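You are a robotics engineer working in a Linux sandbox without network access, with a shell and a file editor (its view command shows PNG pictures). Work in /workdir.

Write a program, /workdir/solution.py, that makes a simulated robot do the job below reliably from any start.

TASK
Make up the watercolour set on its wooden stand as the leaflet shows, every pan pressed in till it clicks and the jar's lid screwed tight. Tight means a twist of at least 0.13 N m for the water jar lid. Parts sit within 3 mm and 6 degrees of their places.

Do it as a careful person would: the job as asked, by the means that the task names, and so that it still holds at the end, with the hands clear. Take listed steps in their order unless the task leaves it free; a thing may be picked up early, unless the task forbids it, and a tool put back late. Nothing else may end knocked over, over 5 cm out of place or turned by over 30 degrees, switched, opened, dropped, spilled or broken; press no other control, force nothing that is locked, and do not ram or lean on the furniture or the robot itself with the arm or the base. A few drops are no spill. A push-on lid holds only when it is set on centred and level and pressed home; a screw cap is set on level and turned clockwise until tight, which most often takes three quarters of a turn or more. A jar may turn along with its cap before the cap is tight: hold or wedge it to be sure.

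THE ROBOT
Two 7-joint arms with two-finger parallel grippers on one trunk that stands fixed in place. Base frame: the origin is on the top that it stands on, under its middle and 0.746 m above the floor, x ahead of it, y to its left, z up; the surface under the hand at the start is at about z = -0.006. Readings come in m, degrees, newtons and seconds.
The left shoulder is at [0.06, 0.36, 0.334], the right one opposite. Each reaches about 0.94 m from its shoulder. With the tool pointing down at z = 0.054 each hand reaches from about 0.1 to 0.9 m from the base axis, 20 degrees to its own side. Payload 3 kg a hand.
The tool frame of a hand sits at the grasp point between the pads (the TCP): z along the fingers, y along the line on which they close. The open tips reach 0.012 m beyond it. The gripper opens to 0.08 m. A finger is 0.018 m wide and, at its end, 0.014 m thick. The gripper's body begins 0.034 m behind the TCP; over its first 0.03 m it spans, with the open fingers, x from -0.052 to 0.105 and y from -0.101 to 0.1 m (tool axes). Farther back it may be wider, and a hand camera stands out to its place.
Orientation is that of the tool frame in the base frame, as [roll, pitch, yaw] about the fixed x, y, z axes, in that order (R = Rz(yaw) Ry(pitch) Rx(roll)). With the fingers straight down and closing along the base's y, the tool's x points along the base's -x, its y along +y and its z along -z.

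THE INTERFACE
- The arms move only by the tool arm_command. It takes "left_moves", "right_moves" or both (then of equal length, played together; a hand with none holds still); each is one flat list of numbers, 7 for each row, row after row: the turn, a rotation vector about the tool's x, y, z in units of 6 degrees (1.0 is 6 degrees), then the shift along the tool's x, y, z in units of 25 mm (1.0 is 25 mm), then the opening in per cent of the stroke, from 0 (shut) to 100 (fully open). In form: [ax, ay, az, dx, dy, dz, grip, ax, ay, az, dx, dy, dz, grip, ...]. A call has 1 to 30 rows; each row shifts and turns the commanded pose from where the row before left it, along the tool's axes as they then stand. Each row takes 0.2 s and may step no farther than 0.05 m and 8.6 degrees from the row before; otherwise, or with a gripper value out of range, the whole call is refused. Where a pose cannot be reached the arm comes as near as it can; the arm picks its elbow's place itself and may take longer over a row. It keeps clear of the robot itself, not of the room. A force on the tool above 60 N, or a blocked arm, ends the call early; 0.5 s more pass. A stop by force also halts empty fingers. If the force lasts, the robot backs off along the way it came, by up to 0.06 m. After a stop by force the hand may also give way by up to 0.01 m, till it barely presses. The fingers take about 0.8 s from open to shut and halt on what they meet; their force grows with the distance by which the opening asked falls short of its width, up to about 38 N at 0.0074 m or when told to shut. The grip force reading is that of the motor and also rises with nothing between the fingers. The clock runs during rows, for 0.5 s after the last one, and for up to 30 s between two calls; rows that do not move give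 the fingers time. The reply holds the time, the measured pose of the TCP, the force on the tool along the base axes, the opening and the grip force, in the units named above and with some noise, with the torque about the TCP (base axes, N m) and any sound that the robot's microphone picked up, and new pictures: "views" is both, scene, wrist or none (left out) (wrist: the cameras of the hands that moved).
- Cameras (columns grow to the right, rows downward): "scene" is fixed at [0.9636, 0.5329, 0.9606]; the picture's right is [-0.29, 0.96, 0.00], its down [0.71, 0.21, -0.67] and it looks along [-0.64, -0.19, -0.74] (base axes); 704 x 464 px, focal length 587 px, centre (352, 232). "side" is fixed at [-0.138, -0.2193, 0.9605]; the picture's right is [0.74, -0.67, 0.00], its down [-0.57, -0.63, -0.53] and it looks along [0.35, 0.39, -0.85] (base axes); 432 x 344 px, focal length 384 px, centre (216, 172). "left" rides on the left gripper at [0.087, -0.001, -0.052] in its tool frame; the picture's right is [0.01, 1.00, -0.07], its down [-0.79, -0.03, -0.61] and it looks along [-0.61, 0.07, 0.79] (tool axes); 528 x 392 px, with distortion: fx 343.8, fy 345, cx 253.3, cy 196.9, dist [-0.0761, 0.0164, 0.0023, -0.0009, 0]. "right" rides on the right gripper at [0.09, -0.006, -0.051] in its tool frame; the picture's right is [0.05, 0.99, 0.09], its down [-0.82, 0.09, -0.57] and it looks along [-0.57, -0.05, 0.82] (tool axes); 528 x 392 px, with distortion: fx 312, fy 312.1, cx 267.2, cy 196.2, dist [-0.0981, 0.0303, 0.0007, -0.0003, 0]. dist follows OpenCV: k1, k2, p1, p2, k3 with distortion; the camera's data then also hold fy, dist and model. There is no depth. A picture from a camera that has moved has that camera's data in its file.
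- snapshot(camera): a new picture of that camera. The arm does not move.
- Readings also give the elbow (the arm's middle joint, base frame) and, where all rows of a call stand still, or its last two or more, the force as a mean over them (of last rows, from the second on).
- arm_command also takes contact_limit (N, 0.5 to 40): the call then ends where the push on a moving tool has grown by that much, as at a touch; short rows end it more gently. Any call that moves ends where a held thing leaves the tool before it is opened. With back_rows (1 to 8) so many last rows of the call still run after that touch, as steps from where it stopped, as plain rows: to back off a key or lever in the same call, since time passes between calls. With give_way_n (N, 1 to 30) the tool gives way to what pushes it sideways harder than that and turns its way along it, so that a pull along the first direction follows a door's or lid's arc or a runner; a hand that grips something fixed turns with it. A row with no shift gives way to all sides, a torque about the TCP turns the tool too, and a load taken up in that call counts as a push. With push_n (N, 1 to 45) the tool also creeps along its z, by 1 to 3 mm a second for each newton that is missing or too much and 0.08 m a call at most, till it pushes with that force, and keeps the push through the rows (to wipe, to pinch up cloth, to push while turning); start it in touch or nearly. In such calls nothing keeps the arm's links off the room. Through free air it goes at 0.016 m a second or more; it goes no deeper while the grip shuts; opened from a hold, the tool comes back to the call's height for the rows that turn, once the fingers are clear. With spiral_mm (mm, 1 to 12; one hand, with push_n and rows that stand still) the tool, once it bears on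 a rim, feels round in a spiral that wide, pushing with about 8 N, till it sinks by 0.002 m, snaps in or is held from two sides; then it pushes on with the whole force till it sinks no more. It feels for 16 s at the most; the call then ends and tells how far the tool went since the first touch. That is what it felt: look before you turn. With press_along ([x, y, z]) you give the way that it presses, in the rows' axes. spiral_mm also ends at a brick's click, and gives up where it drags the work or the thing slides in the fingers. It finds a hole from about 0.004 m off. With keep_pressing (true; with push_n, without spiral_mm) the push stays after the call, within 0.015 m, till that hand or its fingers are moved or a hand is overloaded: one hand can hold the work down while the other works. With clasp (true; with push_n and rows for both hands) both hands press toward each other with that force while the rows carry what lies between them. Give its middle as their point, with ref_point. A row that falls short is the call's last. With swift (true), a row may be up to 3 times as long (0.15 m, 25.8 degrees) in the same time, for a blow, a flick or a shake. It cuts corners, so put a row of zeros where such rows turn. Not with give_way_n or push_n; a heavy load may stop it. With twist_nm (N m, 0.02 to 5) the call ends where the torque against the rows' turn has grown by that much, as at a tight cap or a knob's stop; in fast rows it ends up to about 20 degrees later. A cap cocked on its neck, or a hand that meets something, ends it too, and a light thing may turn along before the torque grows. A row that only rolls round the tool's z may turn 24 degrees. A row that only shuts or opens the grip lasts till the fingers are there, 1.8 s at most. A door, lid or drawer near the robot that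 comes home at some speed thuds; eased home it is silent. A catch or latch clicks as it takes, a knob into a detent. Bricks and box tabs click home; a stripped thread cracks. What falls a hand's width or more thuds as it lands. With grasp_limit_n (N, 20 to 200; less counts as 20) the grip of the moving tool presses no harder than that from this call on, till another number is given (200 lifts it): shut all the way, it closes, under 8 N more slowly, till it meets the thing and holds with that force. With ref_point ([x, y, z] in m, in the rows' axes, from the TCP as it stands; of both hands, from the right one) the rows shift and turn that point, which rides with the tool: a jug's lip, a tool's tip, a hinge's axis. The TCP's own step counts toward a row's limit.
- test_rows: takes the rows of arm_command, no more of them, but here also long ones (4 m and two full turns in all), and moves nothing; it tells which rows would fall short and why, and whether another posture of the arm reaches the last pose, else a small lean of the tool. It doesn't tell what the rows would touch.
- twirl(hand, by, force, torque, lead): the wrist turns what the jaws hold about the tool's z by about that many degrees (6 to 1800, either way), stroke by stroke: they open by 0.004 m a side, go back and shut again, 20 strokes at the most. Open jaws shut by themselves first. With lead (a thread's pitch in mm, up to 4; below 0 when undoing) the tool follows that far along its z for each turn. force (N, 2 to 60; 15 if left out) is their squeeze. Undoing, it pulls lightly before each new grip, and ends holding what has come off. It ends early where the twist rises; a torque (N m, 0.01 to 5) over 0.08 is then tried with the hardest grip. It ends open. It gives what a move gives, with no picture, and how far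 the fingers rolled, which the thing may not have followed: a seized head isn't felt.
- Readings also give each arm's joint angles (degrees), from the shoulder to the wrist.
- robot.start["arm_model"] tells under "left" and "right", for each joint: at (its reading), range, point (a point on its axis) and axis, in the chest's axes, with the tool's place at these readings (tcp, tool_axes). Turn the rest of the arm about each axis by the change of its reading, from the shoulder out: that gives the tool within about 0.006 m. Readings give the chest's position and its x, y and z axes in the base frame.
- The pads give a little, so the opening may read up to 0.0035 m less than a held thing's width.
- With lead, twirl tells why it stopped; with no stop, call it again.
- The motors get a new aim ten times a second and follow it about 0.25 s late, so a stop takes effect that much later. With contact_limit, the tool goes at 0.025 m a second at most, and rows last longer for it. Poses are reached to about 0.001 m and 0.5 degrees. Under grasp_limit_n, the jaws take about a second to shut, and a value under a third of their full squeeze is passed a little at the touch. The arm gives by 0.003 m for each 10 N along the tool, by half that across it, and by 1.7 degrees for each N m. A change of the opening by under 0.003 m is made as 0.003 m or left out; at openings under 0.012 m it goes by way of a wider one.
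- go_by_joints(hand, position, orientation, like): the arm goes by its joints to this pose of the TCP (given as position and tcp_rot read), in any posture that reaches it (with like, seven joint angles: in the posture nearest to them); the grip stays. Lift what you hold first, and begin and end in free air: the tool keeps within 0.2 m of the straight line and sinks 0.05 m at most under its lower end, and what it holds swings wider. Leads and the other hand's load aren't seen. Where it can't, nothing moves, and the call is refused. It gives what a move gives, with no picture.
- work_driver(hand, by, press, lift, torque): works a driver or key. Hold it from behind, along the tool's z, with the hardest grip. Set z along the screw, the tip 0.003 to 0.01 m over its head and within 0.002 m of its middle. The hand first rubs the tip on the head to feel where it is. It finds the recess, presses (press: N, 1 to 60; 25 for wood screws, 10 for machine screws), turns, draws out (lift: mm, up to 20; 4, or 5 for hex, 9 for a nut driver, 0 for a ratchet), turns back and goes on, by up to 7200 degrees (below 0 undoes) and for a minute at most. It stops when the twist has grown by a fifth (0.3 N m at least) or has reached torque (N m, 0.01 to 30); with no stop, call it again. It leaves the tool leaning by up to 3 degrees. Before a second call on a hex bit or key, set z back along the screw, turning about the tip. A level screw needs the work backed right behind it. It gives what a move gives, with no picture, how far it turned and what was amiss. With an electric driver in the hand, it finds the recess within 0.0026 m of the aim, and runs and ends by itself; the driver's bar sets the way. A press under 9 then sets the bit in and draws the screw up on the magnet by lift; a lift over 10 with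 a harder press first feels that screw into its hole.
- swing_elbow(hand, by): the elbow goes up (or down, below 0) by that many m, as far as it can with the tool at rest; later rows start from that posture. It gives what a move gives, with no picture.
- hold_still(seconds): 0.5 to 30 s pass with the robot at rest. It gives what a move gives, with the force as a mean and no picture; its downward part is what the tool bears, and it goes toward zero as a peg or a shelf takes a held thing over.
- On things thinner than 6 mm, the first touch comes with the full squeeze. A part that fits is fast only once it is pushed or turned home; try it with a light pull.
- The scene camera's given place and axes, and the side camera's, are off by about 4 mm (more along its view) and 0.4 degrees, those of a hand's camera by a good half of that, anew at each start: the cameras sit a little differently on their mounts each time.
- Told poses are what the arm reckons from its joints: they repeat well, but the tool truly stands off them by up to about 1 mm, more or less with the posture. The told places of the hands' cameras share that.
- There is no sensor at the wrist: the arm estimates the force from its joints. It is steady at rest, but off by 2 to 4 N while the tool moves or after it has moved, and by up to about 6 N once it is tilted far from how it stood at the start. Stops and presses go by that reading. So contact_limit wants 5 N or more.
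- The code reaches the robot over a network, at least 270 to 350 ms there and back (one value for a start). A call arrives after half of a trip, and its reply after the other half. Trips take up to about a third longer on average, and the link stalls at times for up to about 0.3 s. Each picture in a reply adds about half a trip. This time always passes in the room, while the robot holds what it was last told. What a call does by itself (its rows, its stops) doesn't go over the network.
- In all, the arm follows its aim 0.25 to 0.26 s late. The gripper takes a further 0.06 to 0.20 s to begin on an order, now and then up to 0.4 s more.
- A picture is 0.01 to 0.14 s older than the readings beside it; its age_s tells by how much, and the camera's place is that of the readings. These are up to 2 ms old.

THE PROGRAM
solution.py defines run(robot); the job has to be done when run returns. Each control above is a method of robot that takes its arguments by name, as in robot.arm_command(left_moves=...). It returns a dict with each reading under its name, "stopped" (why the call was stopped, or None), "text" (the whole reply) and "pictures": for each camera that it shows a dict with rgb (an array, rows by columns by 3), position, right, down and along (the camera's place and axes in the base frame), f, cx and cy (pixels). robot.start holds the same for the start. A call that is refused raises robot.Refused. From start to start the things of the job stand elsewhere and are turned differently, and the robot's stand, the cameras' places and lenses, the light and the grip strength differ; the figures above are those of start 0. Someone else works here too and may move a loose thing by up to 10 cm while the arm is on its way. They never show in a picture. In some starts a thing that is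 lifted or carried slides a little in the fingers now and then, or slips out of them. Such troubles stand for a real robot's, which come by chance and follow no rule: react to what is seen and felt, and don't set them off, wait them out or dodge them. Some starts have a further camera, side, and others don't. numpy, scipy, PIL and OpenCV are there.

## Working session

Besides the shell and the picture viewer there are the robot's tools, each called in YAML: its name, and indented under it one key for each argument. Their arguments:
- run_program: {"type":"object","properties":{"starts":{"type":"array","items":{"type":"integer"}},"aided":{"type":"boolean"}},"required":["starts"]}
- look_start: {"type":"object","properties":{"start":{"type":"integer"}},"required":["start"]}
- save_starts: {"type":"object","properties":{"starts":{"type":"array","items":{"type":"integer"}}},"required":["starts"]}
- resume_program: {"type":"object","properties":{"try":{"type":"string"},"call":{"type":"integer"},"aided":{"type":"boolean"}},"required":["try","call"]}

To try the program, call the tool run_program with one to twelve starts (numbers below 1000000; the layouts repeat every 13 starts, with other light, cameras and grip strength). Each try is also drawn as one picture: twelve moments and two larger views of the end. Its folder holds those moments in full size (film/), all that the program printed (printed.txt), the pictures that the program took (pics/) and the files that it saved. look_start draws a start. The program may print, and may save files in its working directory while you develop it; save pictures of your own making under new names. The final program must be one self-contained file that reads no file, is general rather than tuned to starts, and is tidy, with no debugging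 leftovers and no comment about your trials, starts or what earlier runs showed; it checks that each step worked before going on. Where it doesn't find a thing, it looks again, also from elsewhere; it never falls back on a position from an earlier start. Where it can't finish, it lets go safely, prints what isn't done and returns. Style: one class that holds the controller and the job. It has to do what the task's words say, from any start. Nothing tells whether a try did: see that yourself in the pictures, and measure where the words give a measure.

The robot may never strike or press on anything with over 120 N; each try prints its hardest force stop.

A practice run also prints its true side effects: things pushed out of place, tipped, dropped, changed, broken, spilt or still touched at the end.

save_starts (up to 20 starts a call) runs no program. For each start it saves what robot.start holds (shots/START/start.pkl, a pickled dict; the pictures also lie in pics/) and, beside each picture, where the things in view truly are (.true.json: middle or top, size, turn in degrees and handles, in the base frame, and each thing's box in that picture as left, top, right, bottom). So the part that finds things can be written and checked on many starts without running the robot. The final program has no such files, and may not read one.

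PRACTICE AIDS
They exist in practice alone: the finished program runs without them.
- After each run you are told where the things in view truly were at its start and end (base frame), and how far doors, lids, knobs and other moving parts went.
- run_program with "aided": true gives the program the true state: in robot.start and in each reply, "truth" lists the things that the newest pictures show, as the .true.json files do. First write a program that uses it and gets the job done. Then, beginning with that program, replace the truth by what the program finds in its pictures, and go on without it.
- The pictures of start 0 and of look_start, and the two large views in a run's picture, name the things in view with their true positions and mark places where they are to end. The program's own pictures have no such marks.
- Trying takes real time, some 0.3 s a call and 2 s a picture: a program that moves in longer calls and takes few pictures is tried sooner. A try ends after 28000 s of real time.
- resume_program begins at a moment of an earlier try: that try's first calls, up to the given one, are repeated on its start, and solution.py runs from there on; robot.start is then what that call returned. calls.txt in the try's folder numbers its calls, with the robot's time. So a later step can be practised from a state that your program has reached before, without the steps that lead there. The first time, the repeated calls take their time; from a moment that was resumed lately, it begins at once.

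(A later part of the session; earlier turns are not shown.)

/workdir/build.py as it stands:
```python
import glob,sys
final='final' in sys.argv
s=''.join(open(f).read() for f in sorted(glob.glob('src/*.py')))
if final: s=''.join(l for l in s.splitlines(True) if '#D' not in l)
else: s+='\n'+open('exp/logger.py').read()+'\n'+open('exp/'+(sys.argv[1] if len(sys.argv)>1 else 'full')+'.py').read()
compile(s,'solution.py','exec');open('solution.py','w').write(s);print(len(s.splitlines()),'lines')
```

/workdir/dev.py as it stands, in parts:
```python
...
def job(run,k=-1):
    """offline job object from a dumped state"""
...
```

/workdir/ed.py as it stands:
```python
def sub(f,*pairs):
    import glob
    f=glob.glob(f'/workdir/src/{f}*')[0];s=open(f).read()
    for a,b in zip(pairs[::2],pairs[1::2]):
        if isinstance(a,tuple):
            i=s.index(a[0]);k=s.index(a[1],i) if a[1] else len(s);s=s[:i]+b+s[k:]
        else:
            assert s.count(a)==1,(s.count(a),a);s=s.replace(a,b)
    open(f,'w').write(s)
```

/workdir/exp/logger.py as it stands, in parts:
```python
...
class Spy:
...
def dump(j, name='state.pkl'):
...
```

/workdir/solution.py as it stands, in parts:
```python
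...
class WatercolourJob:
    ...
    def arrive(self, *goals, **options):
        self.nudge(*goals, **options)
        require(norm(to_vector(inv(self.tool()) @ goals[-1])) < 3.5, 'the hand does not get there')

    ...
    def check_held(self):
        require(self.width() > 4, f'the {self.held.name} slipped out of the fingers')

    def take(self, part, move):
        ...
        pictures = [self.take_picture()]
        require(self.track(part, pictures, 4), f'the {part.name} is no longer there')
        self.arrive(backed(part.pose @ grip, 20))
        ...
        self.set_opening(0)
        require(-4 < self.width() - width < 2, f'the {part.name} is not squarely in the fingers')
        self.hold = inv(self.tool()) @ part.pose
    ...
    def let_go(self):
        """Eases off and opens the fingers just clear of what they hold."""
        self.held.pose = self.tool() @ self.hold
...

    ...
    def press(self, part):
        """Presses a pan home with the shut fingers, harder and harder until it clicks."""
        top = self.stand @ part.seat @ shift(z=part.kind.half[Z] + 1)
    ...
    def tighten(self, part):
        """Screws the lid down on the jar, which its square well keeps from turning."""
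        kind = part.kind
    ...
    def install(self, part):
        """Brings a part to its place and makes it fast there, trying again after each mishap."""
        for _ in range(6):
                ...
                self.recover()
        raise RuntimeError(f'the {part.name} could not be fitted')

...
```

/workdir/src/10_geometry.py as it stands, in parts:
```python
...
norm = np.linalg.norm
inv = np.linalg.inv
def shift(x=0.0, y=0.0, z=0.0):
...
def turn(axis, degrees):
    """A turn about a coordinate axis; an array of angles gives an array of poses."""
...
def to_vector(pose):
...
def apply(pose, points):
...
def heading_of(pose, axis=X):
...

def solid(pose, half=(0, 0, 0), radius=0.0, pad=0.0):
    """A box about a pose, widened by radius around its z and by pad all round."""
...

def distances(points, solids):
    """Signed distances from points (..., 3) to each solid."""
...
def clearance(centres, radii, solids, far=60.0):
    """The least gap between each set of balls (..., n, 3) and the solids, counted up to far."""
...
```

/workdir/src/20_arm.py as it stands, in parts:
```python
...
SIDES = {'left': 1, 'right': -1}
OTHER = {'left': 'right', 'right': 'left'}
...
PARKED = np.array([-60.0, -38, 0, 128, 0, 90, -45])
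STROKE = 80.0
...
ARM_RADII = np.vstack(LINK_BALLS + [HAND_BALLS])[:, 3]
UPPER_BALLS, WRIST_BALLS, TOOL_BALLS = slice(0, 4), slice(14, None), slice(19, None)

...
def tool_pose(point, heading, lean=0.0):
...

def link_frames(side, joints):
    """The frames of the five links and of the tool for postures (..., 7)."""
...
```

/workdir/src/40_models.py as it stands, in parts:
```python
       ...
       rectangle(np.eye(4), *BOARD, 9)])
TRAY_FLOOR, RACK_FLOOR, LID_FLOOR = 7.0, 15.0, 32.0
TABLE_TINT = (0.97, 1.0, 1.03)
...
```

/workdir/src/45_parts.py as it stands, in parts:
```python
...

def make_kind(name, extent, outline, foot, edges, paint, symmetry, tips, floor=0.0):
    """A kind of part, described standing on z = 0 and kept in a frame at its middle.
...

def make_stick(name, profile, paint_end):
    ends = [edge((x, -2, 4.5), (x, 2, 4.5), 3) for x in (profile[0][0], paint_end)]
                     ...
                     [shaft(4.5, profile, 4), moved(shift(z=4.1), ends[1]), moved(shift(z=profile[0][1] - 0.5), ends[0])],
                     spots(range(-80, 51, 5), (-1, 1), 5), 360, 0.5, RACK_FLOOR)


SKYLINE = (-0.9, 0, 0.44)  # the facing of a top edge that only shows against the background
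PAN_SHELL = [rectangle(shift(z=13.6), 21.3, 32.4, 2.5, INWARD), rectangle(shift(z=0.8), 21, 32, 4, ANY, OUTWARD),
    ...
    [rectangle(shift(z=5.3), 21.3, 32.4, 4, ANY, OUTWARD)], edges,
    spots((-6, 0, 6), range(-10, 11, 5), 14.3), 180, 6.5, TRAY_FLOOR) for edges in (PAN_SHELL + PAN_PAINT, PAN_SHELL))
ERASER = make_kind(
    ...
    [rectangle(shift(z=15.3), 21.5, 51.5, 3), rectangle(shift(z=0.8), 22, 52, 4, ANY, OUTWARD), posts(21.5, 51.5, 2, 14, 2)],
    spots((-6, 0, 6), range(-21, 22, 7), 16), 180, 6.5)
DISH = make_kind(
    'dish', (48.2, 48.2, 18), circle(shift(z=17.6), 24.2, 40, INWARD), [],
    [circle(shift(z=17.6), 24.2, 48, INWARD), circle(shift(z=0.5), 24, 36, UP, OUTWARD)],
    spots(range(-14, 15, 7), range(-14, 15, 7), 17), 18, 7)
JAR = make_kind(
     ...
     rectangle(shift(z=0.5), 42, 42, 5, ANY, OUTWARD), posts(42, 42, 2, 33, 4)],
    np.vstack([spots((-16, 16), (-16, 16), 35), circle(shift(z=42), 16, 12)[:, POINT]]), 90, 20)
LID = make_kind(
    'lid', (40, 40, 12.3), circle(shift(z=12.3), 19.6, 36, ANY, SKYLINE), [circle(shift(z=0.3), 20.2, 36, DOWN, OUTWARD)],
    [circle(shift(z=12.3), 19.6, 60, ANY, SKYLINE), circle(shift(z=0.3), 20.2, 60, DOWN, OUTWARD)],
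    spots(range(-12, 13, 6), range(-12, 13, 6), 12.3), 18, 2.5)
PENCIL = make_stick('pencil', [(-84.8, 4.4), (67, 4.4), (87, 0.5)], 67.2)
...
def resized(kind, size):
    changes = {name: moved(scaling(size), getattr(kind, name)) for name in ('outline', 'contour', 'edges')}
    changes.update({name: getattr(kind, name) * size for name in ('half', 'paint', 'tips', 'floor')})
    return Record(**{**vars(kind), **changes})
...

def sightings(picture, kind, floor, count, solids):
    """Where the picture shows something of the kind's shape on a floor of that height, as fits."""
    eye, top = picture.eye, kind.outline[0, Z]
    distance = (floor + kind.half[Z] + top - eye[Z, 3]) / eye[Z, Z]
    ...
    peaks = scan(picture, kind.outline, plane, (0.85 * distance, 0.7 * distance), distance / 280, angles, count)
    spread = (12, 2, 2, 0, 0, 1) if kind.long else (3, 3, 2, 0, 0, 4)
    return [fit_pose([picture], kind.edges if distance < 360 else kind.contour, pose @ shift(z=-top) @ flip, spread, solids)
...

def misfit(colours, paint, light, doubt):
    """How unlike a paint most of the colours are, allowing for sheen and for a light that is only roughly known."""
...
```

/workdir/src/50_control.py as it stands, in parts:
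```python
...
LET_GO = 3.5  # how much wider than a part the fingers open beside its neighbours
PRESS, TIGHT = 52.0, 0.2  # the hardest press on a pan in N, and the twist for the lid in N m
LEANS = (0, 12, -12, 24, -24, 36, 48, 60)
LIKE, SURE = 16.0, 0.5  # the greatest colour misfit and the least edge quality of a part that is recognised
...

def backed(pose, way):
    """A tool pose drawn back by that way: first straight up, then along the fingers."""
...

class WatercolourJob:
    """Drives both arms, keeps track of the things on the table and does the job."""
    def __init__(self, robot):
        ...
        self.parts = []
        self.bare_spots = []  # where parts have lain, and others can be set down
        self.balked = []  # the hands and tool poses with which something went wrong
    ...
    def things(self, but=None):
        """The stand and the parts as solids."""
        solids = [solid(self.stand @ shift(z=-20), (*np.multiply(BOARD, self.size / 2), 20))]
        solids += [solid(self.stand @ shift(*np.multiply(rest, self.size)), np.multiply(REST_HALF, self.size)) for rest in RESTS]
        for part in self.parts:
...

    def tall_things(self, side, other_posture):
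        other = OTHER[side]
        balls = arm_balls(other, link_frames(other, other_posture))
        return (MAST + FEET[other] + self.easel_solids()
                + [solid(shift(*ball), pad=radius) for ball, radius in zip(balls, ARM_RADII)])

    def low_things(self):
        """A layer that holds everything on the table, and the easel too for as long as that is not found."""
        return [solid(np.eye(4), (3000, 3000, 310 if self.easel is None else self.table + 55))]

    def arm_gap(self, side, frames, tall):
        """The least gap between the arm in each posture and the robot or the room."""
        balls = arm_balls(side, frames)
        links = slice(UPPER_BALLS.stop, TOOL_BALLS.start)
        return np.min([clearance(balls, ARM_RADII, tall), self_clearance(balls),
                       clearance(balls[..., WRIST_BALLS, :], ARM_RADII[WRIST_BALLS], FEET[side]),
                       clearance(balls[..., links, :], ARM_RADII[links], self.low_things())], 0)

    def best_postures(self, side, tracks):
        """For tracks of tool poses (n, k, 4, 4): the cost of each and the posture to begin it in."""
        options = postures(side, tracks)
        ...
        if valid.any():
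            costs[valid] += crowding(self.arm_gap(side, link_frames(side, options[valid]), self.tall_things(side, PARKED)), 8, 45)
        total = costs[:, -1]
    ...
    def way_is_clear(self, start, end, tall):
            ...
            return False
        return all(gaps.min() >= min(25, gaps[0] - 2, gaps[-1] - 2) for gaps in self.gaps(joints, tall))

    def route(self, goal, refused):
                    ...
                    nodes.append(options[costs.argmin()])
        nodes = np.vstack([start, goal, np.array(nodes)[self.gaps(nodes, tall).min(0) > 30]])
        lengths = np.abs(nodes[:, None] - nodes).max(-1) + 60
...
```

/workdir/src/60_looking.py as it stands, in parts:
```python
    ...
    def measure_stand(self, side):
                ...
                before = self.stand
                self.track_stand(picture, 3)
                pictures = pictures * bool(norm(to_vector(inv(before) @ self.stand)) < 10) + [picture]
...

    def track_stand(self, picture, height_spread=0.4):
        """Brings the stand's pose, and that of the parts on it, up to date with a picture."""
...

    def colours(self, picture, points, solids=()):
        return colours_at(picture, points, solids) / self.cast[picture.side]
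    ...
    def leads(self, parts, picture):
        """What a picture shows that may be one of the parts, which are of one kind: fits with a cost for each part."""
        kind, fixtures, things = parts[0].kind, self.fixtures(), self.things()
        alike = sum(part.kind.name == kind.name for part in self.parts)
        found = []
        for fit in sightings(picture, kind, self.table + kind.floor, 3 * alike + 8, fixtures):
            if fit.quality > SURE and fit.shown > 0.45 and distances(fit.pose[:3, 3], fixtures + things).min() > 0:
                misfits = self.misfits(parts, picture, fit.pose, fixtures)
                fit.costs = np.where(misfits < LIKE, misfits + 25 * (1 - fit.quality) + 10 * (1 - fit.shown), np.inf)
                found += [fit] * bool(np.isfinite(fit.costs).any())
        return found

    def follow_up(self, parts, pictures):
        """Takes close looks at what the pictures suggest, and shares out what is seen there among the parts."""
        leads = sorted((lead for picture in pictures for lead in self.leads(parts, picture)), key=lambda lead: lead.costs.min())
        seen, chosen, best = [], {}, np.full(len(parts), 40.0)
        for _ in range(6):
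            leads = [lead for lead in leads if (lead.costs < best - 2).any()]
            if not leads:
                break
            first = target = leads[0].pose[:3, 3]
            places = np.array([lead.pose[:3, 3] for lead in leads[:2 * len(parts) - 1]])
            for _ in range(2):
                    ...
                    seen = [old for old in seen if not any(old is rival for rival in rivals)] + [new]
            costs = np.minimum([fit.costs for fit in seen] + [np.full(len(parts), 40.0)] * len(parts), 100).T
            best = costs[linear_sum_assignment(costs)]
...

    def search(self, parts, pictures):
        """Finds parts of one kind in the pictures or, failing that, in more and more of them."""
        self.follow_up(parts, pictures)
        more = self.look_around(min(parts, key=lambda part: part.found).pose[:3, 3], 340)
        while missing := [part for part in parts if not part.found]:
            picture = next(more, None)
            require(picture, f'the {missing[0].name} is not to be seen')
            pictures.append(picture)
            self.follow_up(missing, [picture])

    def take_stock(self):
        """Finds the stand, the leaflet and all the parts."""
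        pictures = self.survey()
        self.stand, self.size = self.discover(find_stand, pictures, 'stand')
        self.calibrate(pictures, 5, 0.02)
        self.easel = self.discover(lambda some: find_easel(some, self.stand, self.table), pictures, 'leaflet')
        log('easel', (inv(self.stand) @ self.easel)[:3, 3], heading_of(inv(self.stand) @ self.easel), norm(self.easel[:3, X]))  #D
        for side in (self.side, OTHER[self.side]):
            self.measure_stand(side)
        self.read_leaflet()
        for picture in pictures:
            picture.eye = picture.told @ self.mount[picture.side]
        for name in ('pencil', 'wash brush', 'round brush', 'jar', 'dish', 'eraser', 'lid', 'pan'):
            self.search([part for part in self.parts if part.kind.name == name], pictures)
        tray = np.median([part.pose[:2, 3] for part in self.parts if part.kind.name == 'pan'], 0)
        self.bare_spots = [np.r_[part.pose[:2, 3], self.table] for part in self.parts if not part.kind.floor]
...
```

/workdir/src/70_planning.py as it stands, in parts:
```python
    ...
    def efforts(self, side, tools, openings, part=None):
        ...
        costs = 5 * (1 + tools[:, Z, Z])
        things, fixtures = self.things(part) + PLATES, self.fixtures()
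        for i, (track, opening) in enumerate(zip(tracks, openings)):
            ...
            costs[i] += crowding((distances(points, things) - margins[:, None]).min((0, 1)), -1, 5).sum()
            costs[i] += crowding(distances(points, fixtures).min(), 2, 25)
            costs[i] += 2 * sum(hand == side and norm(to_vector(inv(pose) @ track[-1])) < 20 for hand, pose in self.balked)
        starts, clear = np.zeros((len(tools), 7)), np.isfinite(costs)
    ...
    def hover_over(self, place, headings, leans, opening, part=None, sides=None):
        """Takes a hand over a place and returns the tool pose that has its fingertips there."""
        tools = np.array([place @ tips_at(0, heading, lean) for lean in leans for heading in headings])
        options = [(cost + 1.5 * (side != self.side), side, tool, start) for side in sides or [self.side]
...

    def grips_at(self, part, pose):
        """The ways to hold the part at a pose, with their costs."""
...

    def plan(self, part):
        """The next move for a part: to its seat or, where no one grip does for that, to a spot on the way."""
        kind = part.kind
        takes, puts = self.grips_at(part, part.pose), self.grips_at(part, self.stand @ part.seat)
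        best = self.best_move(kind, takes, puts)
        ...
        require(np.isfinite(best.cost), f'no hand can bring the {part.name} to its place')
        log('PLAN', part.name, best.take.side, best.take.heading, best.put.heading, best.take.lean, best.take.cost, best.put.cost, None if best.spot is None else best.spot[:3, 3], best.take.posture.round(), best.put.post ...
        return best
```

```bash
cd /workdir && cp -r src src_v1 && python - <<'E'
from ed import sub
sub('20',
'UPPER_BALLS, WRIST_BALLS, TOOL_BALLS = slice(0, 4), slice(14, None), slice(19, None)',
'UPPER_BALLS, LOWER_BALLS, WRIST_BALLS = slice(0, 4), slice(4, 21), slice(14, None)',
'''def link_frames(side''','''def tips_at(height, heading, lean, roll=0, over=(0, 0, 8)):
    """The tool pose that has a point of the tool over the origin and the fingertips down at that height."""
    pose = tool_pose((0, 0, 0), heading) @ turn(X, roll) @ turn(Y, lean) @ inv(shift(*over))
    return shift(z=height - apply(pose, [(-9, 0, 12), (9, 0, 12)])[:, Z].min()) @ pose


def backed(poses, way):
    """Tool poses drawn back by that way: first straight up, then along the fingers and on upward."""
    along = max(way - 20, 0)
    poses = poses @ shift(z=-along)
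    poses[..., Z, 3] += way - along + along * np.maximum(0.8 + poses[..., Z, Z], 0)
    return poses


def viewing(target, distance, heading, lean):
    """The tool pose at which the hand camera looks at the target from that distance."""
    return tool_pose(target, heading, lean) @ shift(*-LENS[:3, 3] - distance * LENS[:3, Z])


def link_frames(side''')
sub('10','def distances(points','''def padded(solids, pad):
    return [np.r_[one[:-1], one[-1] + pad] for one in solids]


def distances(points''',
'def solid(pose','''def tilt_of(pose):
    return np.degrees(np.arccos(np.clip(pose[Z, Z], -1, 1)))


def solid(pose''')
sub('40','LID_FLOOR = 7.0, 15.0, 32.0','LID_FLOOR = 7.0, 15.0, 40.0')
sub('45',('def make_kind','def make_stick'),'''def make_hold(tips, headings, cost=0.0, width=None, roll=0, short=0.0):
    """A way to hold a part: with the fingertips at that height, from any of the headings.

    Width is that of a place narrower than the part; short is how far above its seat the part may be let go.
    """
    return Record(tips=tips, headings=headings, cost=cost, width=width, roll=roll, short=short)


def make_kind(name, extent, outline, foot, edges, paint, symmetry, holds, floor=0.0):
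    """A kind of part, described standing on z = 0 and kept in a frame at its middle.

    Its top's outline and its foot serve to find it, the edges to locate it from close by and the paint spots to
    tell its colour. It is the same again after a turn by symmetry, and it starts on a floor that high above the table.
    """
    middle = shift(z=-extent[Z] / 2)
    return Record(name=name, half=np.divide(extent, 2), outline=moved(middle, outline), paint=apply(middle, paint),
                  contour=moved(middle, np.vstack([outline] + foot)), edges=moved(middle, np.vstack(edges)),
                  symmetry=symmetry, round=symmetry < 90, long=symmetry == 360, holds=holds, floor=floor)


''',
"(-1, 1), 5), 360, 0.5, RACK_FLOOR)","""(-1, 1), 5), 360,
                     [make_hold(0.5, (0, 180), abs(roll) / 10, roll=roll) for roll in (0, 7, -7, 14, -14)], RACK_FLOOR)""",
"SKYLINE = (","SQUARELY, ALL_ROUND = range(0, 360, 90), range(0, 360, 18)\nSKYLINE = (",
"14.3), 180, 6.5, TRAY_FLOOR) for edges in (PAN_SHELL + PAN_PAINT, PAN_SHELL))",
"14.3), 180, [make_hold(6.5, SQUARELY), make_hold(10.5, (90, 270), 3, short=4.5)],\n    TRAY_FLOOR) for edges in (PAN_SHELL + PAN_PAINT, PAN_SHELL))",
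"180, 6.5)\nDISH","180, [make_hold(6.5, SQUARELY)])\nDISH",
"[circle(shift(z=17.6), 24.2, 48, INWARD), circle(shift(z=0.5), 24, 36, UP, OUTWARD)],",
"[circle(shift(z=17.6), 24, 48), circle(shift(z=17.8), 20.9, 36, OUTWARD, (0.8, 0, 0.6)),\n     circle(shift(z=0.5), 23.1, 36, ANY, OUTWARD)],",
"17), 18, 7)","17), 18, [make_hold(7, ALL_ROUND)])",
"POINT]]), 90, 20)","POINT]]), 90,\n    [make_hold(18, SQUARELY), make_hold(36.5, ALL_ROUND, 2, width=32)])",
"12.3), 18, 2.5)","12.3), 18, [make_hold(2.5, ALL_ROUND)])",
"('half', 'paint', 'tips', 'floor')","('half', 'paint', 'floor')",
('def sightings','    eye, top'),'''def sightings(picture, kind, floor, count):
    """The poses at which the picture shows something like the kind's outline on a floor of that height."""
''',
('    spread = (12, 2, 2','def misfit'),'''    return [pose @ shift(z=-top) @ flip for _, pose in peaks for flip in turn(Z, range(0, kind.symmetry, 180))]


''')
sub('50',('def backed','class Watercolour'),'',
'PRESS, TIGHT = 52.0, 0.2  # the hardest press on a pan in N','PRESSES, TIGHT = (26, 40, 52, 55), 0.2  # the presses on a pan in N',
'LEANS = (0, 12, -12, 24, -24, 36, 48, 60)','LEANS = (0, 12, -12, 24, -24, 36, -36, 48, 60, 72)',
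"        self.bare_spots = []","        self.supports = []  # the tray and the rack, as solids\n        self.mirages = []  # places at which a part seemed to be, but was not\n        self.bare_spots = []",
('        """The stand and the parts as solids."""','        solids += [solid(self.stand @ shift(*np'),'''        """The stand, the tray, the rack and the parts as solids."""
        if self.stand is None:
            return []
        solids = [solid(self.stand @ shift(z=-20), (*np.multiply(BOARD, self.size / 2), 20))] + self.supports
''',
('    def tall_things','    def best_postures'),'''    def tall_things(self, side, other_posture):
        """The mast, the easel and the other arm, which the controller gives a wide berth."""
        other = OTHER[side]
        balls = arm_balls(other, link_frames(other, other_posture))
        arm = [solid(shift(*ball), pad=radius) for ball, radius in zip(balls, ARM_RADII)]
        return MAST + padded(self.easel_solids(), 4) + padded(FEET[other], 26) + padded(arm, 20)

    def low_things(self, height=55):
        """A layer that holds what lies on the table, and the easel too for as long as that is not found."""
        return [solid(np.eye(4), (3000, 3000, 310 if self.easel is None else self.table + height))]

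    def arm_gap(self, side, frames, tall):
        """The least gap between the arm in each posture and the robot or the room."""
        balls = arm_balls(side, frames)
        return np.min([clearance(balls, ARM_RADII, tall), self_clearance(balls) - 8,
                       clearance(balls[..., WRIST_BALLS, :], ARM_RADII[WRIST_BALLS], padded(FEET[side], 10)),
                       clearance(balls[..., LOWER_BALLS, :], ARM_RADII[LOWER_BALLS],
                                 padded(self.low_things(15) + self.things(), 10))], 0)

''',
'PARKED)), 8, 45)','PARKED)), 0, 38)',
'min(25, gaps[0] - 2','min(22, gaps[0] - 2','.min(0) > 30]','.min(0) > 25]')
sub('60',('    def track_stand','    def colours'),'''    def track_stand(self, pictures, height_spread=0.4):
        """Brings the stand's pose, and that of the parts on it, up to date with pictures; the first has the wider view."""
        edges, spread, solids = moved(scaling(self.size), STAND_EDGES), (3, 3, height_spread, 0, 0, 1), self.things()[1:]
        fit = fit_pose(pictures, edges, self.stand, spread, solids)
        log('  stand', fit.quality, fit.count, fit.values)  #D
        if fit.quality < SURE:
            angles = heading_of(self.stand) + np.arange(-45, 46, 1.5)
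            peaks = scan(pictures[0], edges[::2], shift(*self.stand[:3, 3]), (140, 140), 2, angles, 4)
            fit = max([fit] + [fit_pose(pictures, edges, pose, spread) for _, pose in peaks], key=lambda fit: fit.quality * fit.count)
            log('  STAND AGAIN', fit.quality, fit.count, to_vector(inv(self.stand) @ fit.pose))  #D
        for part in self.parts:
            if self.on_stand(part.pose):
                part.pose = fit.pose @ inv(self.stand) @ part.pose
        self.stand = fit.pose

    def on_stand(self, pose):
        return all(np.abs((inv(self.stand) @ pose)[:2, 3]) < np.multiply(BOARD, self.size / 2))

    def floor_under(self, point):
        """The height of the stand, the tray, the rack or the table at a place."""
        column = spots([point[X]], [point[Y]], self.table) + np.outer(np.arange(0, 25, 0.25), UP)
        return column[distances(column, self.things()[:1] + self.supports).min(1) <= 0, Z].max(initial=self.table)

''',
'self.track_stand(picture, 3)','self.track_stand([picture], 3)',
('        kind, fixtures, things = parts[0]','    def follow_up'),'''        kind, fixtures, things = parts[0].kind, self.fixtures(), self.things()
        count = 3 * sum(part.kind.name == kind.name for part in self.parts) + 8
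        floors = {self.table + kind.floor} | ({self.table, self.stand[Z, 3]} if self.supports else set())
        poses = [self.stand @ part.seat for part in parts if self.supports]
        for floor in floors:
            poses += [pose for pose in sightings(picture, kind, floor, count) if not self.supports or any(
                abs(self.floor_under(point) - floor) < 2 for point in apply(pose, spots((-8, 8), (-8, 8), 0)))]
        found = []
        for pose in poses:
            if distances(pose[:3, 3], fixtures + things + self.mirages).min() < 0:
                continue
            edges = kind.edges if norm(pose[:3, 3] - picture.eye[:3, 3]) < 380 else kind.contour
            fit = fit_pose([picture], edges, pose, (12, 2, 0, 0, 0, 1) if kind.long else (3, 3, 2, 0, 0, 4), fixtures + things)
            if fit.quality > SURE and fit.shown > 0.45:
                misfits = self.misfits(parts, picture, fit.pose, fixtures)
                fit.costs = np.where(misfits < LIKE, misfits + 25 * (1 - fit.quality) + 10 * (1 - fit.shown), np.inf)
                found += [fit] * bool(np.isfinite(fit.costs).any())
        return found

''',
'def follow_up(self, parts, pictures):','def follow_up(self, parts, pictures, limit):',
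'shares out what is seen there among the parts."""','shares out what costs under the limit among the parts."""',
"seen, chosen, best = [], {}, np.full(len(parts), 40.0)","seen, chosen, best = [], {}, np.full(len(parts), limit)",
"[np.full(len(parts), 40.0)] * len(parts)","[np.full(len(parts), limit)] * len(parts)",
('    def search','    def take_stock'),'''    def search(self, parts, pictures):
        """Finds parts of one kind in the pictures or, failing that, in more and more of them; at last a poor likeness will do."""
        def missing():
            return [part for part in parts if not part.found]

        self.follow_up(parts, pictures, 32.0)
        more = self.look_around(min(parts, key=lambda part: part.found).pose[:3, 3], 320)
        while missing() and (picture := next(more, None)):
            pictures.append(picture)
            self.follow_up(missing(), [picture], 18.0)
        if missing():
            self.follow_up(missing(), pictures, 32.0)
        require(not missing(), f'a {parts[0].kind.name} is not to be seen')

    def support_of(self, parts, margin):
        """The frame in the middle of the top of what the parts lie on, and that as a solid."""
        frame = shift(z=self.table + parts[0].kind.floor) @ turn(Z, heading_of(parts[0].pose))
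        places = apply(inv(frame), [part.pose[:3, 3] for part in parts])[:, :2]
        frame = frame @ shift(*(places.min(0) + places.max(0)) / 2)
        return frame, solid(frame @ shift(z=-20), (*np.ptp(places, axis=0) / 2 + margin, 20))

''',
('        tray = np.median',None),'''        tray, tray_solid = self.support_of([part for part in self.parts if part.kind.name == 'pan'], (35, 35))
        self.supports = [tray_solid, self.support_of([part for part in self.parts if part.kind.long], (55, 20))[1]]
        self.bare_spots = [np.r_[part.pose[:2, 3], self.table] for part in self.parts if not part.kind.floor] + [tray[:3, 3]]

''')
sub('70',
"crowding(distances(points, fixtures).min(), 2, 25)","crowding(distances(points, fixtures).min(), 2, 20)",
"things, fixtures = self.things(part) + PLATES, self.fixtures()","things, fixtures = self.things(part) + PLATES, self.fixtures() + padded(FEET['left'] + FEET['right'], 10)",
"costs[i] += 2 * sum(hand","costs[i] += 4 * sum(hand",
"tools = np.array([place @ tips_at(0, heading, lean) for lean in leans for heading in headings])",
"tools = np.array([place @ tips_at(0, heading, lean, over=(-8 * np.sign(lean), 0, 11))\n                          for lean in leans for heading in headings])",
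('    def grips_at','    def plan'),'''    def grips_at(self, part, pose, seating=False):
        """The ways to hold the part at a pose, with their costs."""
        kind, found = part.kind, []
        for hold in kind.holds:
            keys = [(heading, lean) for lean in LEANS for heading in hold.headings]
            grips = np.array([tips_at(hold.tips * self.size - kind.half[Z], *key, hold.roll) for key in keys])
            widths = np.array([hold.width * self.size if hold.width else 2 * kind.half[X if heading % 180 else Y]
                               for heading, _ in keys])
            for side in SIDES:
                costs, starts = self.efforts(side, shift(z=seating * hold.short) @ pose @ grips, widths + LET_GO, part)
                found += [Record(cost=cost + hold.cost, side=side, hold=hold, heading=heading, lean=lean, grip=grip, width=width,
                                 posture=start) for (heading, lean), grip, width, cost, start
                          in zip(keys, grips, widths, costs, starts) if np.isfinite(cost)]
        return found

    def best_move(self, kind, takes, puts):
        """The cheapest pair of a grip to take a part with and one to put it down with that are the same hold on it."""
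        moves = [Record(cost=take.cost + put.cost + 0.7 * (take.side != self.side), take=take, put=put, spot=None)
                 for take in takes for put in puts if take.lean == put.lean and take.side == put.side
                 and take.hold is put.hold and (take.heading - put.heading) % kind.symmetry == 0]
        return min(moves, key=lambda move: move.cost, default=Record(cost=np.inf))

''',
"self.grips_at(part, self.stand @ part.seat)","self.grips_at(part, self.stand @ part.seat, True)",
"best.take.lean, best.take.cost","'lean', best.take.lean, 'tips', best.take.hold.tips, best.take.hold.roll, 'cost', best.take.cost")
E
cat > src/80_work.py <<'E'
    # ------------------------------------------------------------ handling

    def inspect(self, part, pictures):
        """Brings a part's pose up to date with a picture from the hover and maybe a closer one, and checks its seat."""
        kind = part.kind
        if self.on_stand(part.pose):
            self.track_stand(pictures)
        solids = self.things(part) + self.fixtures()
        fit = fit_pose(pictures, kind.edges, part.pose, (4, 3, 0, 0, 0, 2) if kind.long else (3, 3, 2, 0, 0, 4), solids)
        if len(pictures) > 1:
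            tilted = fit_pose(pictures, kind.edges, fit.pose, (2, 2, 2.5, 0 if kind.long else 5, 5, 2), solids)
            log('  tilt', fit.quality, tilted.quality, tilted.values)  #D
            if tilted.quality > fit.quality + (0.2 if kind.long else 0.03) and tilt_of(inv(fit.pose) @ tilted.pose) > 4:
                fit = tilted
        last = fit_pose(pictures[-1:], kind.edges, fit.pose, (0.3, 0.3, 0, 0, 0, 0), solids)
        unlike = min(self.misfits([part], picture, fit.pose, solids)[0] for picture in pictures)
        part.found, part.seated = last.quality > 0.7 * SURE and fit.shown > 0.25 and unlike < LIKE, False
        log('  track', part.name, part.found, 'q', fit.quality, last.quality, 'shown', fit.shown, 'col', unlike, fit.values, fit.pose[:3, 3])  #D
        if not part.found:
            self.mirages.append(solid(part.pose, pad=0 if self.on_stand(part.pose) else 6))
        require(part.found, f'the {part.name} is no longer there')
        part.pose = fit.pose
        off = inv(self.stand @ part.seat) @ part.pose
        twist = 0 if kind.round else (heading_of(off) + kind.symmetry / 2) % kind.symmetry - kind.symmetry / 2
        part.seated = norm(off[:2, 3]) < 2.2 and -4 < off[Z, 3] < 2 + (kind.name == 'pan') and max(abs(twist), tilt_of(off)) < 4
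        if self.on_stand(part.pose) and len(pictures) > 1: log('  SEAT', part.name, part.seated, to_vector(off))  #D

    def arrive(self, *goals, **options):
        self.nudge(*goals, **options)
        require(norm(to_vector(inv(self.tool()) @ goals[-1])) < 3.5, 'the hand does not get there')

    def withdraw(self):
        """Draws the hand back from its work."""
        self.glide(*(backed(self.work, way) for way in (20, HOVER) if way == HOVER or self.tool()[Z, 3] < self.work[Z, 3] + way))
        self.work = None

    def check_held(self):
        require(self.width() > 4, f'the {self.held.name} slipped out of the fingers')

    def take(self, part, move):
        """Looks at the part from close by and, unless it turns out to be in its seat, grips it and lifts it."""
        part.pose = part.pose @ turn(Z, move.take.heading - move.put.heading)
        grip, width = move.put.grip, move.put.width
        self.use(move.take.side)
        self.travel(move.take.posture)
        self.opening[self.side] = min(width + 14, STROKE)
        pictures = [self.take_picture()]
        self.inspect(part, pictures)
        self.work = part.pose @ grip
        self.arrive(backed(self.work, 20))
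        self.inspect(part, pictures + [self.take_picture()])
        self.work = part.pose @ grip
        if not part.seated:
            for slack in (14, 8, LET_GO):
                self.opening[self.side] = min(width + slack, STROKE)
                if distances(apply(backed(self.work, 2), gripper_points(width + slack)), self.things(part) + self.fixtures()).min() > 1:
                    break
            self.arrive(self.work, pace=4, contact_limit=9)
            self.set_opening(0)
            require(-4 < self.width() - width < 2, f'the {part.name} is not squarely in the fingers')
            self.hold = inv(self.tool()) @ part.pose
            askew = to_vector(self.hold @ grip)
            self.hold = shift(*self.hold[:3, 3] * [1, 0, 1]) @ turn(Y, askew[4]) @ inv(shift(*-grip[:3, 3]) @ grip)
            self.held = part
            log('  gripped', self.width() - width, askew)  #D
            self.take_picture()  #D
        self.withdraw()

    def put(self, posture, spot):
        """Carries what is held to its seat, lined up by sight, or to a spot; lowers it until it bears and lets go."""
        part = self.held
        self.check_held()
        self.travel(posture)
        pictures = []
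        for way in (20, 8):
            self.check_held()
            if spot is None:
                pictures.append(self.take_picture())
                self.track_stand(pictures)
            self.work = (self.stand @ part.seat if spot is None else spot) @ inv(self.hold)
            if way == 20:
                self.arrive(backed(self.work, HOVER), backed(self.work, way))
        for aside in ((0, 0), (1, 0), (-1, 0), (0, 0.8), (0, -0.8), (2.2, 0), (-2.2, 0), (0, 0)):
            aim = shift(*apply(turn(Z, heading_of(self.work, Y) - 90), [(*aside, 0)])[0]) @ self.work
            self.nudge(backed(aim, 8), pace=4, contact_limit=7)
            self.nudge(backed(aim, 7), backed(aim, -1.5), pace=1.2, contact_limit=7)
            self.check_held()
            log('  INSERT', part.name, aside, self.tool()[:3, 3] - self.work[:3, 3], self.force())  #D
            if spot is not None or self.tool()[Z, 3] - self.work[Z, 3] < self.leeway:
                break
        self.let_go()
        return part

    def let_go(self):
        """Eases off and opens the fingers just clear of what they hold."""
        self.held.pose = self.work @ self.hold
        self.aim[self.side] = shift(z=self.tool()[Z, 3] - self.aim[self.side][Z, 3]) @ self.aim[self.side]
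        self.set_opening(self.width() + LET_GO + 1)
        self.held = None

    def leave(self, part):
        """Draws the hand back from a part and inspects that on the way."""
        self.glide(backed(self.work, 20), pace=8)
        self.opening[self.side] = min(self.opening[self.side] + 24, STROKE)
        close = self.take_picture()
        self.withdraw()
        self.inspect(part, [self.take_picture(), close])

    def heard_click(self):
        return any('snap' in sound or 'click' in sound for sound in self.sounds)

    def press(self, part):
        """Presses a pan home with the shut fingers, harder and harder until it clicks."""
        top = self.stand @ part.seat @ shift(z=part.kind.half[Z] + 1)
        self.work = self.hover_over(top, range(0, 360, 30), LEANS, 0, part, SIDES)
        self.arrive(backed(self.work, 20), backed(self.work, 5))
        self.nudge(backed(self.work, 3), backed(self.work, -3), pace=2)
        for force in PRESSES:
            if not self.heard_click():
                self.glide(shift(*0.12 * self.force()[:2], (abs(self.force()[Z]) - force) / 3.2) @ self.aim[self.side], pace=2)
        log('  PRESSED', part.name, self.heard_click(), self.force(), self.tool()[:3, 3] - self.work[:3, 3], 180 - tilt_of(self.work))  #D
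        self.glide(backed(self.work, 2), pace=5)
        self.leave(part)
        require(self.heard_click(), f'the {part.name} does not click')

    def tighten(self, part):
        """Screws the lid down on the jar, which its square well keeps from turning."""
        kind = part.kind
        place = shift(*part.pose[:3, 3]) @ shift(z=kind.holds[0].tips - kind.half[Z])
        self.work = self.hover_over(place, range(0, 360, 30), [0], 2 * kind.half[X] + 10, part, SIDES)
        self.arrive(backed(self.work, 20))
        self.take_picture()  #D
        self.arrive(self.work, pace=4, contact_limit=9)
        for by in (60, 100, 720, 90):  #D
            reply = self.call('twirl', hand=self.side, by=by, force=20, torque=TIGHT, lead=3)  #D
            log(reply['text'])  #D
            self.aim[self.side] = self.tool()  #D
            self.opening[self.side] = self.width()  #D
            self.take_picture()  #D
        self.work = self.tool()
        self.leave(part)

    def recover(self, move):
        """Gets the hand free and clear after a mishap; what it still holds goes back to where it came from."""
        if self.held and self.width() > 4:
            try:
                if self.work is not None:
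                    self.withdraw()
                self.put(move.take.posture, self.held.pose)
            except RuntimeError:
                pass
        if self.held and self.width() > 4:
            self.nudge(shift(z=self.table - self.tool()[Z, 3]) @ self.tool(), pace=4, contact_limit=7)
            self.work, self.held.found = self.tool(), False
            self.let_go()
        elif self.held:
            self.held.pose, self.held.found, self.held = self.tool(), False, None
        elif self.work is not None and self.opening[self.side] < self.width() - 2:
            self.set_opening(self.width() + LET_GO + 1)
        if self.work is not None:
            self.withdraw()

    def install(self, part):
        """Brings a part to its place and makes it fast there, trying again after each mishap."""
        self.sounds.clear()
        self.mirages.clear()
        for _ in range(10):
            dump(self)  #D
            move = None
            try:
                if not part.found:
                    self.search([part], [])
                if not part.seated:
                    move = self.plan(part)
                    self.take(part, move)
                if self.held:
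                    self.leeway = 2.2 + (part.kind.name == 'pan') + move.put.hold.short
                    self.leave(self.put(move.put.posture, move.spot))
                if part.seated and part.kind.name == 'pan' and not self.heard_click():
                    self.press(part)
                if part.seated and part.kind.name == 'lid':
                    self.tighten(part)
                if part.seated:
                    part.done = True
                    return
            except RuntimeError as trouble:
                log('TROUBLE', trouble)  #D
                if part.found and (self.width() > 4 or not self.held):
                    self.balked += [(self.side, self.work)] if self.work is not None else [
                        (self.side, (self.stand @ part.seat if self.held else part.pose) @ move.put.grip)] if move else []
                self.recover(move)
        raise RuntimeError(f'the {part.name} could not be fitted')

    def run(self):
        self.take_stock()
        for part in self.parts:
            self.install(part)

E
python - <<'E'
import sys;sys.path.insert(0,'/workdir')
from ed import sub
sub('60',"""            pose = self.hover_over(self.stand""","""            self.work = self.hover_over(self.stand""",
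"self.glide(backed(pose, 7))\n        self.glide(backed(pose, -7)","self.glide(backed(self.work, 7))\n        self.glide(backed(self.work, -7)","self.withdraw(pose)","self.withdraw()")
E
cat > t6.py <<'E'
from dev import *
import dev,sys,time
def log(*a): print(a[1][:12],a[2][0],a[3],a[4],'L',a[6],'t',a[8],a[9] or '',f'c {a[11]:.1f} {a[12]:.1f}','' if a[13] is None else a[13].round(),end=' | ')
dev.log=log
K={'pan':PAN,'eraser':ERASER,'dish':DISH,'jar':JAR,'lid':LID,'pencil':PENCIL,'brush':WASH_BRUSH,'wash brush':WASH_BRUSH,'round brush':ROUND_BRUSH}
for r in sys.argv[1:]:
    j=job(r,0);j.balked=[];print('\n==',r);j.supports=[]
    for p in j.parts:
        p.kind=resized(K[p.kind.name],j.size);p.pose[2,3]=j.table+p.kind.floor+p.kind.half[2]
    tray,ts=j.support_of([p for p in j.parts if p.kind.name=='pan'],(35,35))
    j.supports=[ts,j.support_of([p for p in j.parts if p.kind.long],(55,20))[1]]
    j.bare_spots=[np.r_[p.pose[:2,3],j.table] for p in j.parts if not p.kind.floor]+[tray[:3,3]]
    for k,p in enumerate(j.parts):
        for _ in range(3):
            t=time.time()
            dev.log=lambda *a: log(*a) if a[11]+a[12]>5.5 or a[13] is not None or a[9] else 0
            try:m=j.plan(p)
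            except RuntimeError as e: print('\n!!',e,len(j.grips_at(p,p.pose)),len(j.grips_at(p,j.stand@p.seat,True)));break
            j.side=m.take.side
            if time.time()-t>8:print('slow',round(time.time()-t),end=' ')
            if m.spot is None:break
            p.pose=m.spot
        p.pose=j.stand@p.seat
E
export OMP_NUM_THREADS=1 OPENBLAS_NUM_THREADS=1; (python t6.py 009_start4 009_start6 009_start10 009_start11 > /tmp/a 2>&1 &  python t6.py 009_start12 009_start21 008_start3 010_start1 >/tmp/b 2>&1; wait; cat /tmp/a /tmp/b)
```

```text
== 009_start4
black pan l 180 0 L 36 t 6.5  c 3.4 2.4  | 
== 009_start6
yellow pan l 90 90 L 48 t 6.5  c 3.6 3.6  | white pan l 90 90 L 36 t 10.5  c 4.8 7.5  | orange pan l 180 0 L 36 t 6.5  c 3.0 4.4  | red pan l 180 0 L 36 t 6.5  c 2.9 3.1  | blue pan l 90 90 L 48 t 10.5  c 9.4 11.9  | grey pan l 180 0 L 48 t 6.5  c 2.7 9.1  | purple pan l 180 0 L 48 t 6.5  c 2.4 4.2  | brown pan l 180 0 L 48 t 6.5  c 2.5 3.5  | 
== 009_start10
green pan l 180 0 L 48 t 6.5  c 2.6 4.2  | teal pan l 180 0 L 36 t 6.5  c 2.0 3.7  | white dish r 306 306 L -24 t 7  c 5.8 1.6  | light blue j r 54 144 L 48 t 36.5  c 6.1 4.1  | slow 10 
== 009_start11
pink pan r 90 90 L 36 t 6.5  c 2.5 1.3 [ 344. -149.   20.] | black pan r 270 270 L -24 t 6.5  c 2.2 1.0 [ 344. -149.   20.] | 
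== 009_start12
pink pan r 0 180 L 36 t 6.5  c 4.1 2.7  | white dish l 144 234 L -24 t 7  c 5.7 1.5  | 
!! no hand can bring the white dish to its place 0 175
light blue j r 180 180 L 36 t 18  c 1.6 1.3 [ 376. -152.   36.] | slow 8 
!! no hand can bring the yellow pencil to its place 23 26
blue brush l 0 0 L -12 t 0.5  c 3.3 3.7  | 
== 009_start21
pink pan l 0 180 L 36 t 6.5  c 1.3 4.4  | brown pan l 0 180 L 36 t 6.5  c 1.3 5.4  | orange pan l 0 180 L 36 t 6.5  c 1.3 8.7  | black pan l 270 90 L 36 t 10.5  c 4.8 7.5  | white dish r 306 126 L 36 t 7  c 3.8 2.7  | light blue j r 342 162 L 48 t 36.5  c 7.6 4.1  | red brush l 180 180 L 24 t 0.5  c 2.6 3.2  | black lid l 126 90 L 36 t 2.5  c 6.1 2.7  | 
== 008_start3

!! no hand can bring the grey pan to its place 0 58
white dish r 252 108 L 48 t 7  c 3.0 2.8  | yellow penci r 0 0 L 12 t 0.5  c 2.6 6.0  | 
== 010_start1
white dish l 162 252 L -12 t 7  c 6.0 1.2  | 
```

```bash
cd /workdir && cat > t12.py <<'E'
exec(open('t6.py').read().split("    for k,p in enumerate")[0].replace('sys.argv[1:]',"sys.argv[1:2]"))
def why(side,tool,opening,part):
    track=np.stack([backed(tool,w) for w in(100,60,20,0)]);P=gripper_points(opening);m=4*(P[:,2]<-30);pts=apply(track,P)
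    out=[round((pts[...,2]-m).min()-j.table),round((distances(pts,j.things(part))-m[:,None]).min()),round((distances(pts,PLATES)-m[:,None]).min()),round(distances(pts,j.fixtures()+padded(FEET['left']+FEET['right'],10)).min())]
    for T in track[[0,3]]:
        q=postures(side,T);q=q[np.isfinite(strain(q))];q=q[np.argsort(strain(q))]
        if not len(q): out.append('noIK');continue
        b=arm_balls(side,link_frames(side,q));G=np.array([clearance(b,ARM_RADII,j.tall_things(side,PARKED)),self_clearance(b)-8,clearance(b[:,WRIST_BALLS],ARM_RADII[WRIST_BALLS],padded(FEET[side],10)),clearance(b[:,LOWER_BALLS],ARM_RADII[LOWER_BALLS],padded(j.low_things(15)+j.things(),10))])
        k=G.min(0).argmax();out.append((len(q),int(k),G[:,k].round(),round(float(strain(q[k])),1)))
    return out
idx=int(sys.argv[2]);p=j.parts[idx]
for o in j.parts[:idx]:o.pose=j.stand@o.seat
print(p.name,p.pose[:3,3],heading_of(p.pose),[(o.name[:8],o.pose[:2,3].round()) for o in j.parts[idx:]])
exec(sys.argv[3])
E
python t12.py 009_start12 14 "
for h in (-54,-36,-18,0,18,36):
  for l in (48,60,72): print(h,l,why('right',p.pose@turn(Z,-heading_of(p.pose))@tips_at(7-9,h,l),54,p))"
python t12.py 009_start12 16 "
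for G in (j.grips_at(p,p.pose),j.grips_at(p,j.stand@p.seat)): print([(g.side[0],g.heading,g.lean,g.hold.roll,round(float(g.cost))) for g in G])"; python -c "
from dev import *
print([(p.name,p.pose[:3,3].round()) for p in job('008_start3',0).parts if 'grey' in p.name])"
```

```text
== 009_start12
white dish [ 178.98 -379.52    4.7 ] 95.73407562025264 [('white di', array([ 179., -380.])), ('light bl', array([ 214., -496.])), ('yellow p', array([ 398., -386.])), ('blue bru', array([ 358., -395.])), ('red brus', array([ 439., -390.])), ('black li', array([ 291., -436.]))]
-54 48 [7, 14, 3, -1, (81, 0, array([60., 61., 60., 60.]), 0.6), (67, 0, array([ 60.,  91.,   2., -13.]), 1.6)]
-54 60 [-7, -1, 3, 3, (83, 0, array([ 60., 114.,  60.,  60.]), 0.0), (68, 0, array([ 60., 127.,  21., -40.]), 0.1)]
-54 72 [-21, -6, 3, 4, (81, 0, array([ 60., 140.,  60.,  46.]), 0.0), (68, 0, array([ 60., 144.,  37., -43.]), 0.1)]
-36 48 [7, -4, 3, -3, (82, 67, array([60., 60., 60., 60.]), 4.9), (69, 0, array([ 60., 100.,   0.,  -6.]), 1.1)]
-36 60 [-7, -6, 3, 15, (82, 0, array([ 60., 119.,  60.,  60.]), 0.0), (69, 0, array([ 60., 134.,  23., -18.]), 0.0)]
-36 72 [-21, -6, 3, 16, (83, 0, array([ 60., 159.,  60.,  46.]), 0.0), (71, 0, array([ 60., 152.,  46., -38.]), 0.0)]
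-18 48 [7, -8, 9, 0, (83, 0, array([ 60., 106.,  60.,  60.]), 0.0), (69, 0, array([ 60., 110.,  -1.,  17.]), 0.9)]
-18 60 [-7, -20, 8, 24, (82, 0, array([ 60., 134.,  60.,  60.]), 0.0), (73, 0, array([ 60., 140.,  24.,  -9.]), 0.0)]
-18 72 [-21, -19, 6, 27, (85, 0, array([ 60., 164.,  60.,  37.]), 0.0), (73, 0, array([ 60., 159.,  49., -38.]), 0.0)]
0 48 [7, -12, 18, 0, (82, 0, array([60., 76., 60., 60.]), 0.2), (70, 0, array([60., 86., -1., 17.]), 0.9)]
0 60 [-7, -10, 19, 24, (84, 0, array([ 60., 129.,  60.,  60.]), 0.0), (73, 0, array([ 60., 142.,  24.,  -9.]), 0.0)]
0 72 [-21, -10, 18, 27, (86, 0, array([ 44., 161.,  60.,  37.]), 0.0), (74, 0, array([ 60., 161.,  49., -38.]), 0.0)]
18 48 [7, 8, 9, -3, (82, 55, array([60., 59., 60., 60.]), 3.9), (71, 0, array([60., 57.,  0., 17.]), 1.1)]
18 60 [-7, 10, 8, 14, (83, 0, array([ 60., 129.,  60.,  60.]), 0.0), (73, 0, array([ 60., 132.,  23.,  -9.]), 0.0)]
18 72 [-21, -6, 6, 16, (86, 0, array([ 33., 156.,  60.,  37.]), 0.0), (75, 0, array([ 53., 155.,  46., -38.]), 0.0)]
36 48 [7, 16, 3, -1, (81, 0, array([60., 80., 60., 60.]), 0.5), (67, 0, array([60., 36.,  2., 17.]), 1.6)]
36 60 [-7, 8, 3, 3, (83, 0, array([ 60., 108.,  60.,  60.]), 0.0), (71, 0, array([ 60., 124.,  20.,  -9.]), 0.1)]
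36 72 [-21, -4, 3, 4, (82, 0, array([ 60., 146.,  60.,  39.]), 0.0), (73, 0, array([ 60., 146.,  36., -38.]), 0.1)]

== 009_start12
yellow pencil [ 397.83 -386.12   15.37] -90.85518799256819 [('yellow p', array([ 398., -386.])), ('blue bru', array([ 358., -395.])), ('red brus', array([ 439., -390.])), ('black li', array([ 291., -436.]))]
[('l', 180, 12, 0, 5), ('l', 0, -12, 0, 2), ('l', 180, 24, 0, 5), ('l', 0, -24, 0, 3), ('l', 180, 36, 0, 5), ('l', 0, -36, 0, 9), ('l', 180, 48, 0, 9), ('r', 0, 0, 0, 3), ('r', 180, 0, 0, 3), ('r', 0, 12, 0, 3), ('r', 180, 12, 0, 3), ('r', 0, -12, 0, 5), ('r', 180, -12, 0, 3), ('r', 0, 24, 0, 3), ('r', 180, 24, 0, 3), ('r', 0, -24, 0, 5), ('r', 180, -24, 0, 3), ('r', 0, 36, 0, 4), ('r', 180, 36, 0, 5), ('r', 0, -36, 0, 11), ('r', 180, -36, 0, 4), ('r', 0, 48, 0, 5), ('r', 180, 48, 0, 9)]
[('l', 180, 0, 14, 4), ('l', 180, 12, 14, 5), ('l', 180, -12, 14, 4), ('l', 180, 24, 14, 6), ('l', 180, -24, 14, 5), ('l', 180, 36, 14, 11), ('r', 180, 0, 14, 4), ('r', 180, 12, 14, 4), ('r', 180, -12, 14, 4), ('r', 180, 24, 14, 5), ('r', 180, -24, 14, 6), ('r', 180, 36, 14, 8), ('l', 0, 0, -14, 4), ('l', 0, 12, -14, 4), ('l', 0, -12, -14, 4), ('l', 0, 24, -14, 5), ('l', 0, -24, -14, 6), ('l', 0, 36, -14, 8), ('l', 0, -36, -14, 11), ('r', 0, 0, -14, 4), ('r', 0, 12, -14, 5), ('r', 0, -12, -14, 4), ('r', 0, 24, -14, 7), ('r', 0, -24, -14, 5), ('r', 0, 36, -14, 11), ('r', 0, -36, -14, 8)]
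[('grey pan', array([476., 136.,  17.]))]
```

```bash
cd /workdir && python - <<'E'
from ed import sub
sub('45',('def make_hold','def make_kind'),'''def make_hold(tips, headings, leans=LEANS, cost=0.0, width=None, roll=0, short=0.0):
    """A way to hold a part: with the fingertips at that height, at any of the headings and leans.

    Width is that of a place narrower than the part; short is how far above its seat the part may be let go.
    """
    return Record(tips=tips, turns=[(heading, lean) for lean in leans for heading in headings],
                  cost=cost, width=width, roll=roll, short=short)


''',
"# ---------------------------------------------------------------- the loose parts\n\n","""# ---------------------------------------------------------------- the loose parts

SQUARELY, ALL_ROUND = range(0, 360, 90), range(0, 360, 18)
LEANS = (0, 12, -12, 24, 36, -24, 47, -32, 53, 60, 70)


""",
"SQUARELY, ALL_ROUND = range(0, 360, 90), range(0, 360, 18)\nSKYLINE","SKYLINE",
"make_hold(0.5, (0, 180), abs(roll) / 10, roll=roll) for roll in (0, 7, -7, 14, -14)","make_hold(0.5, (0, 180), LEANS[:5], abs(roll) / 10, roll=roll) for roll in (0, 8, -8, 16, -16)",
"[make_hold(6.5, SQUARELY), make_hold(10.5, (90, 270), 3, short=4.5)]","[make_hold(6.5, SQUARELY, LEANS[:7]), make_hold(10.5, (90, 270), LEANS[:7], 3, short=4.5)]",
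"ALL_ROUND, 2, width=32","ALL_ROUND, cost=2, width=32")
sub('50','LEANS = (0, 12, -12, 24, -24, 36, -36, 48, 60, 72)\n','',
"        self.supports = []  # the tray and the rack, as solids\n","        self.supports, self.rails = [], []  # as solids: the tray and the rack, and the rack's rails\n",
"20))] + self.supports\n","20))] + self.supports[:1] + self.rails\n")
sub('60',"        self.supports = [tray_solid, self.support_of([part for part in self.parts if part.kind.long], (55, 20))[1]]\n",
"""        rack, rack_solid = self.support_of([part for part in self.parts if part.kind.long], (55, 20))
        self.supports = [tray_solid, rack_solid]
        self.rails = [solid(rack @ shift(x * self.size, z=-15), (5, 65, 20)) for x in (-50, 50)]
""")
E
sed -i "s/j.supports=\[\]/j.supports=j.rails=[]/" t6.py; python t6.py 009_start12
cat > exp/rest.py <<'E'
def run(robot):
    j = WatercolourJob(Spy(robot))
    try:
        j.take_stock()
        for p in j.parts[12:]:
            try: j.install(p)
            except RuntimeError as e: log('FAILED', e)
    except Exception: log(traceback.format_exc())
    dump(j)
E
python build.py rest
```

```text
== 009_start12
1497 linesTraceback (most recent call last):
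  File "/workdir/t6.py", line 17, in <module>
    try:m=j.plan(p)
          ~~~~~~^^^
  File "<string>", line 1242, in plan
  File "<string>", line 1221, in grips_at
AttributeError: 'types.SimpleNamespace' object has no attribute 'headings'
```

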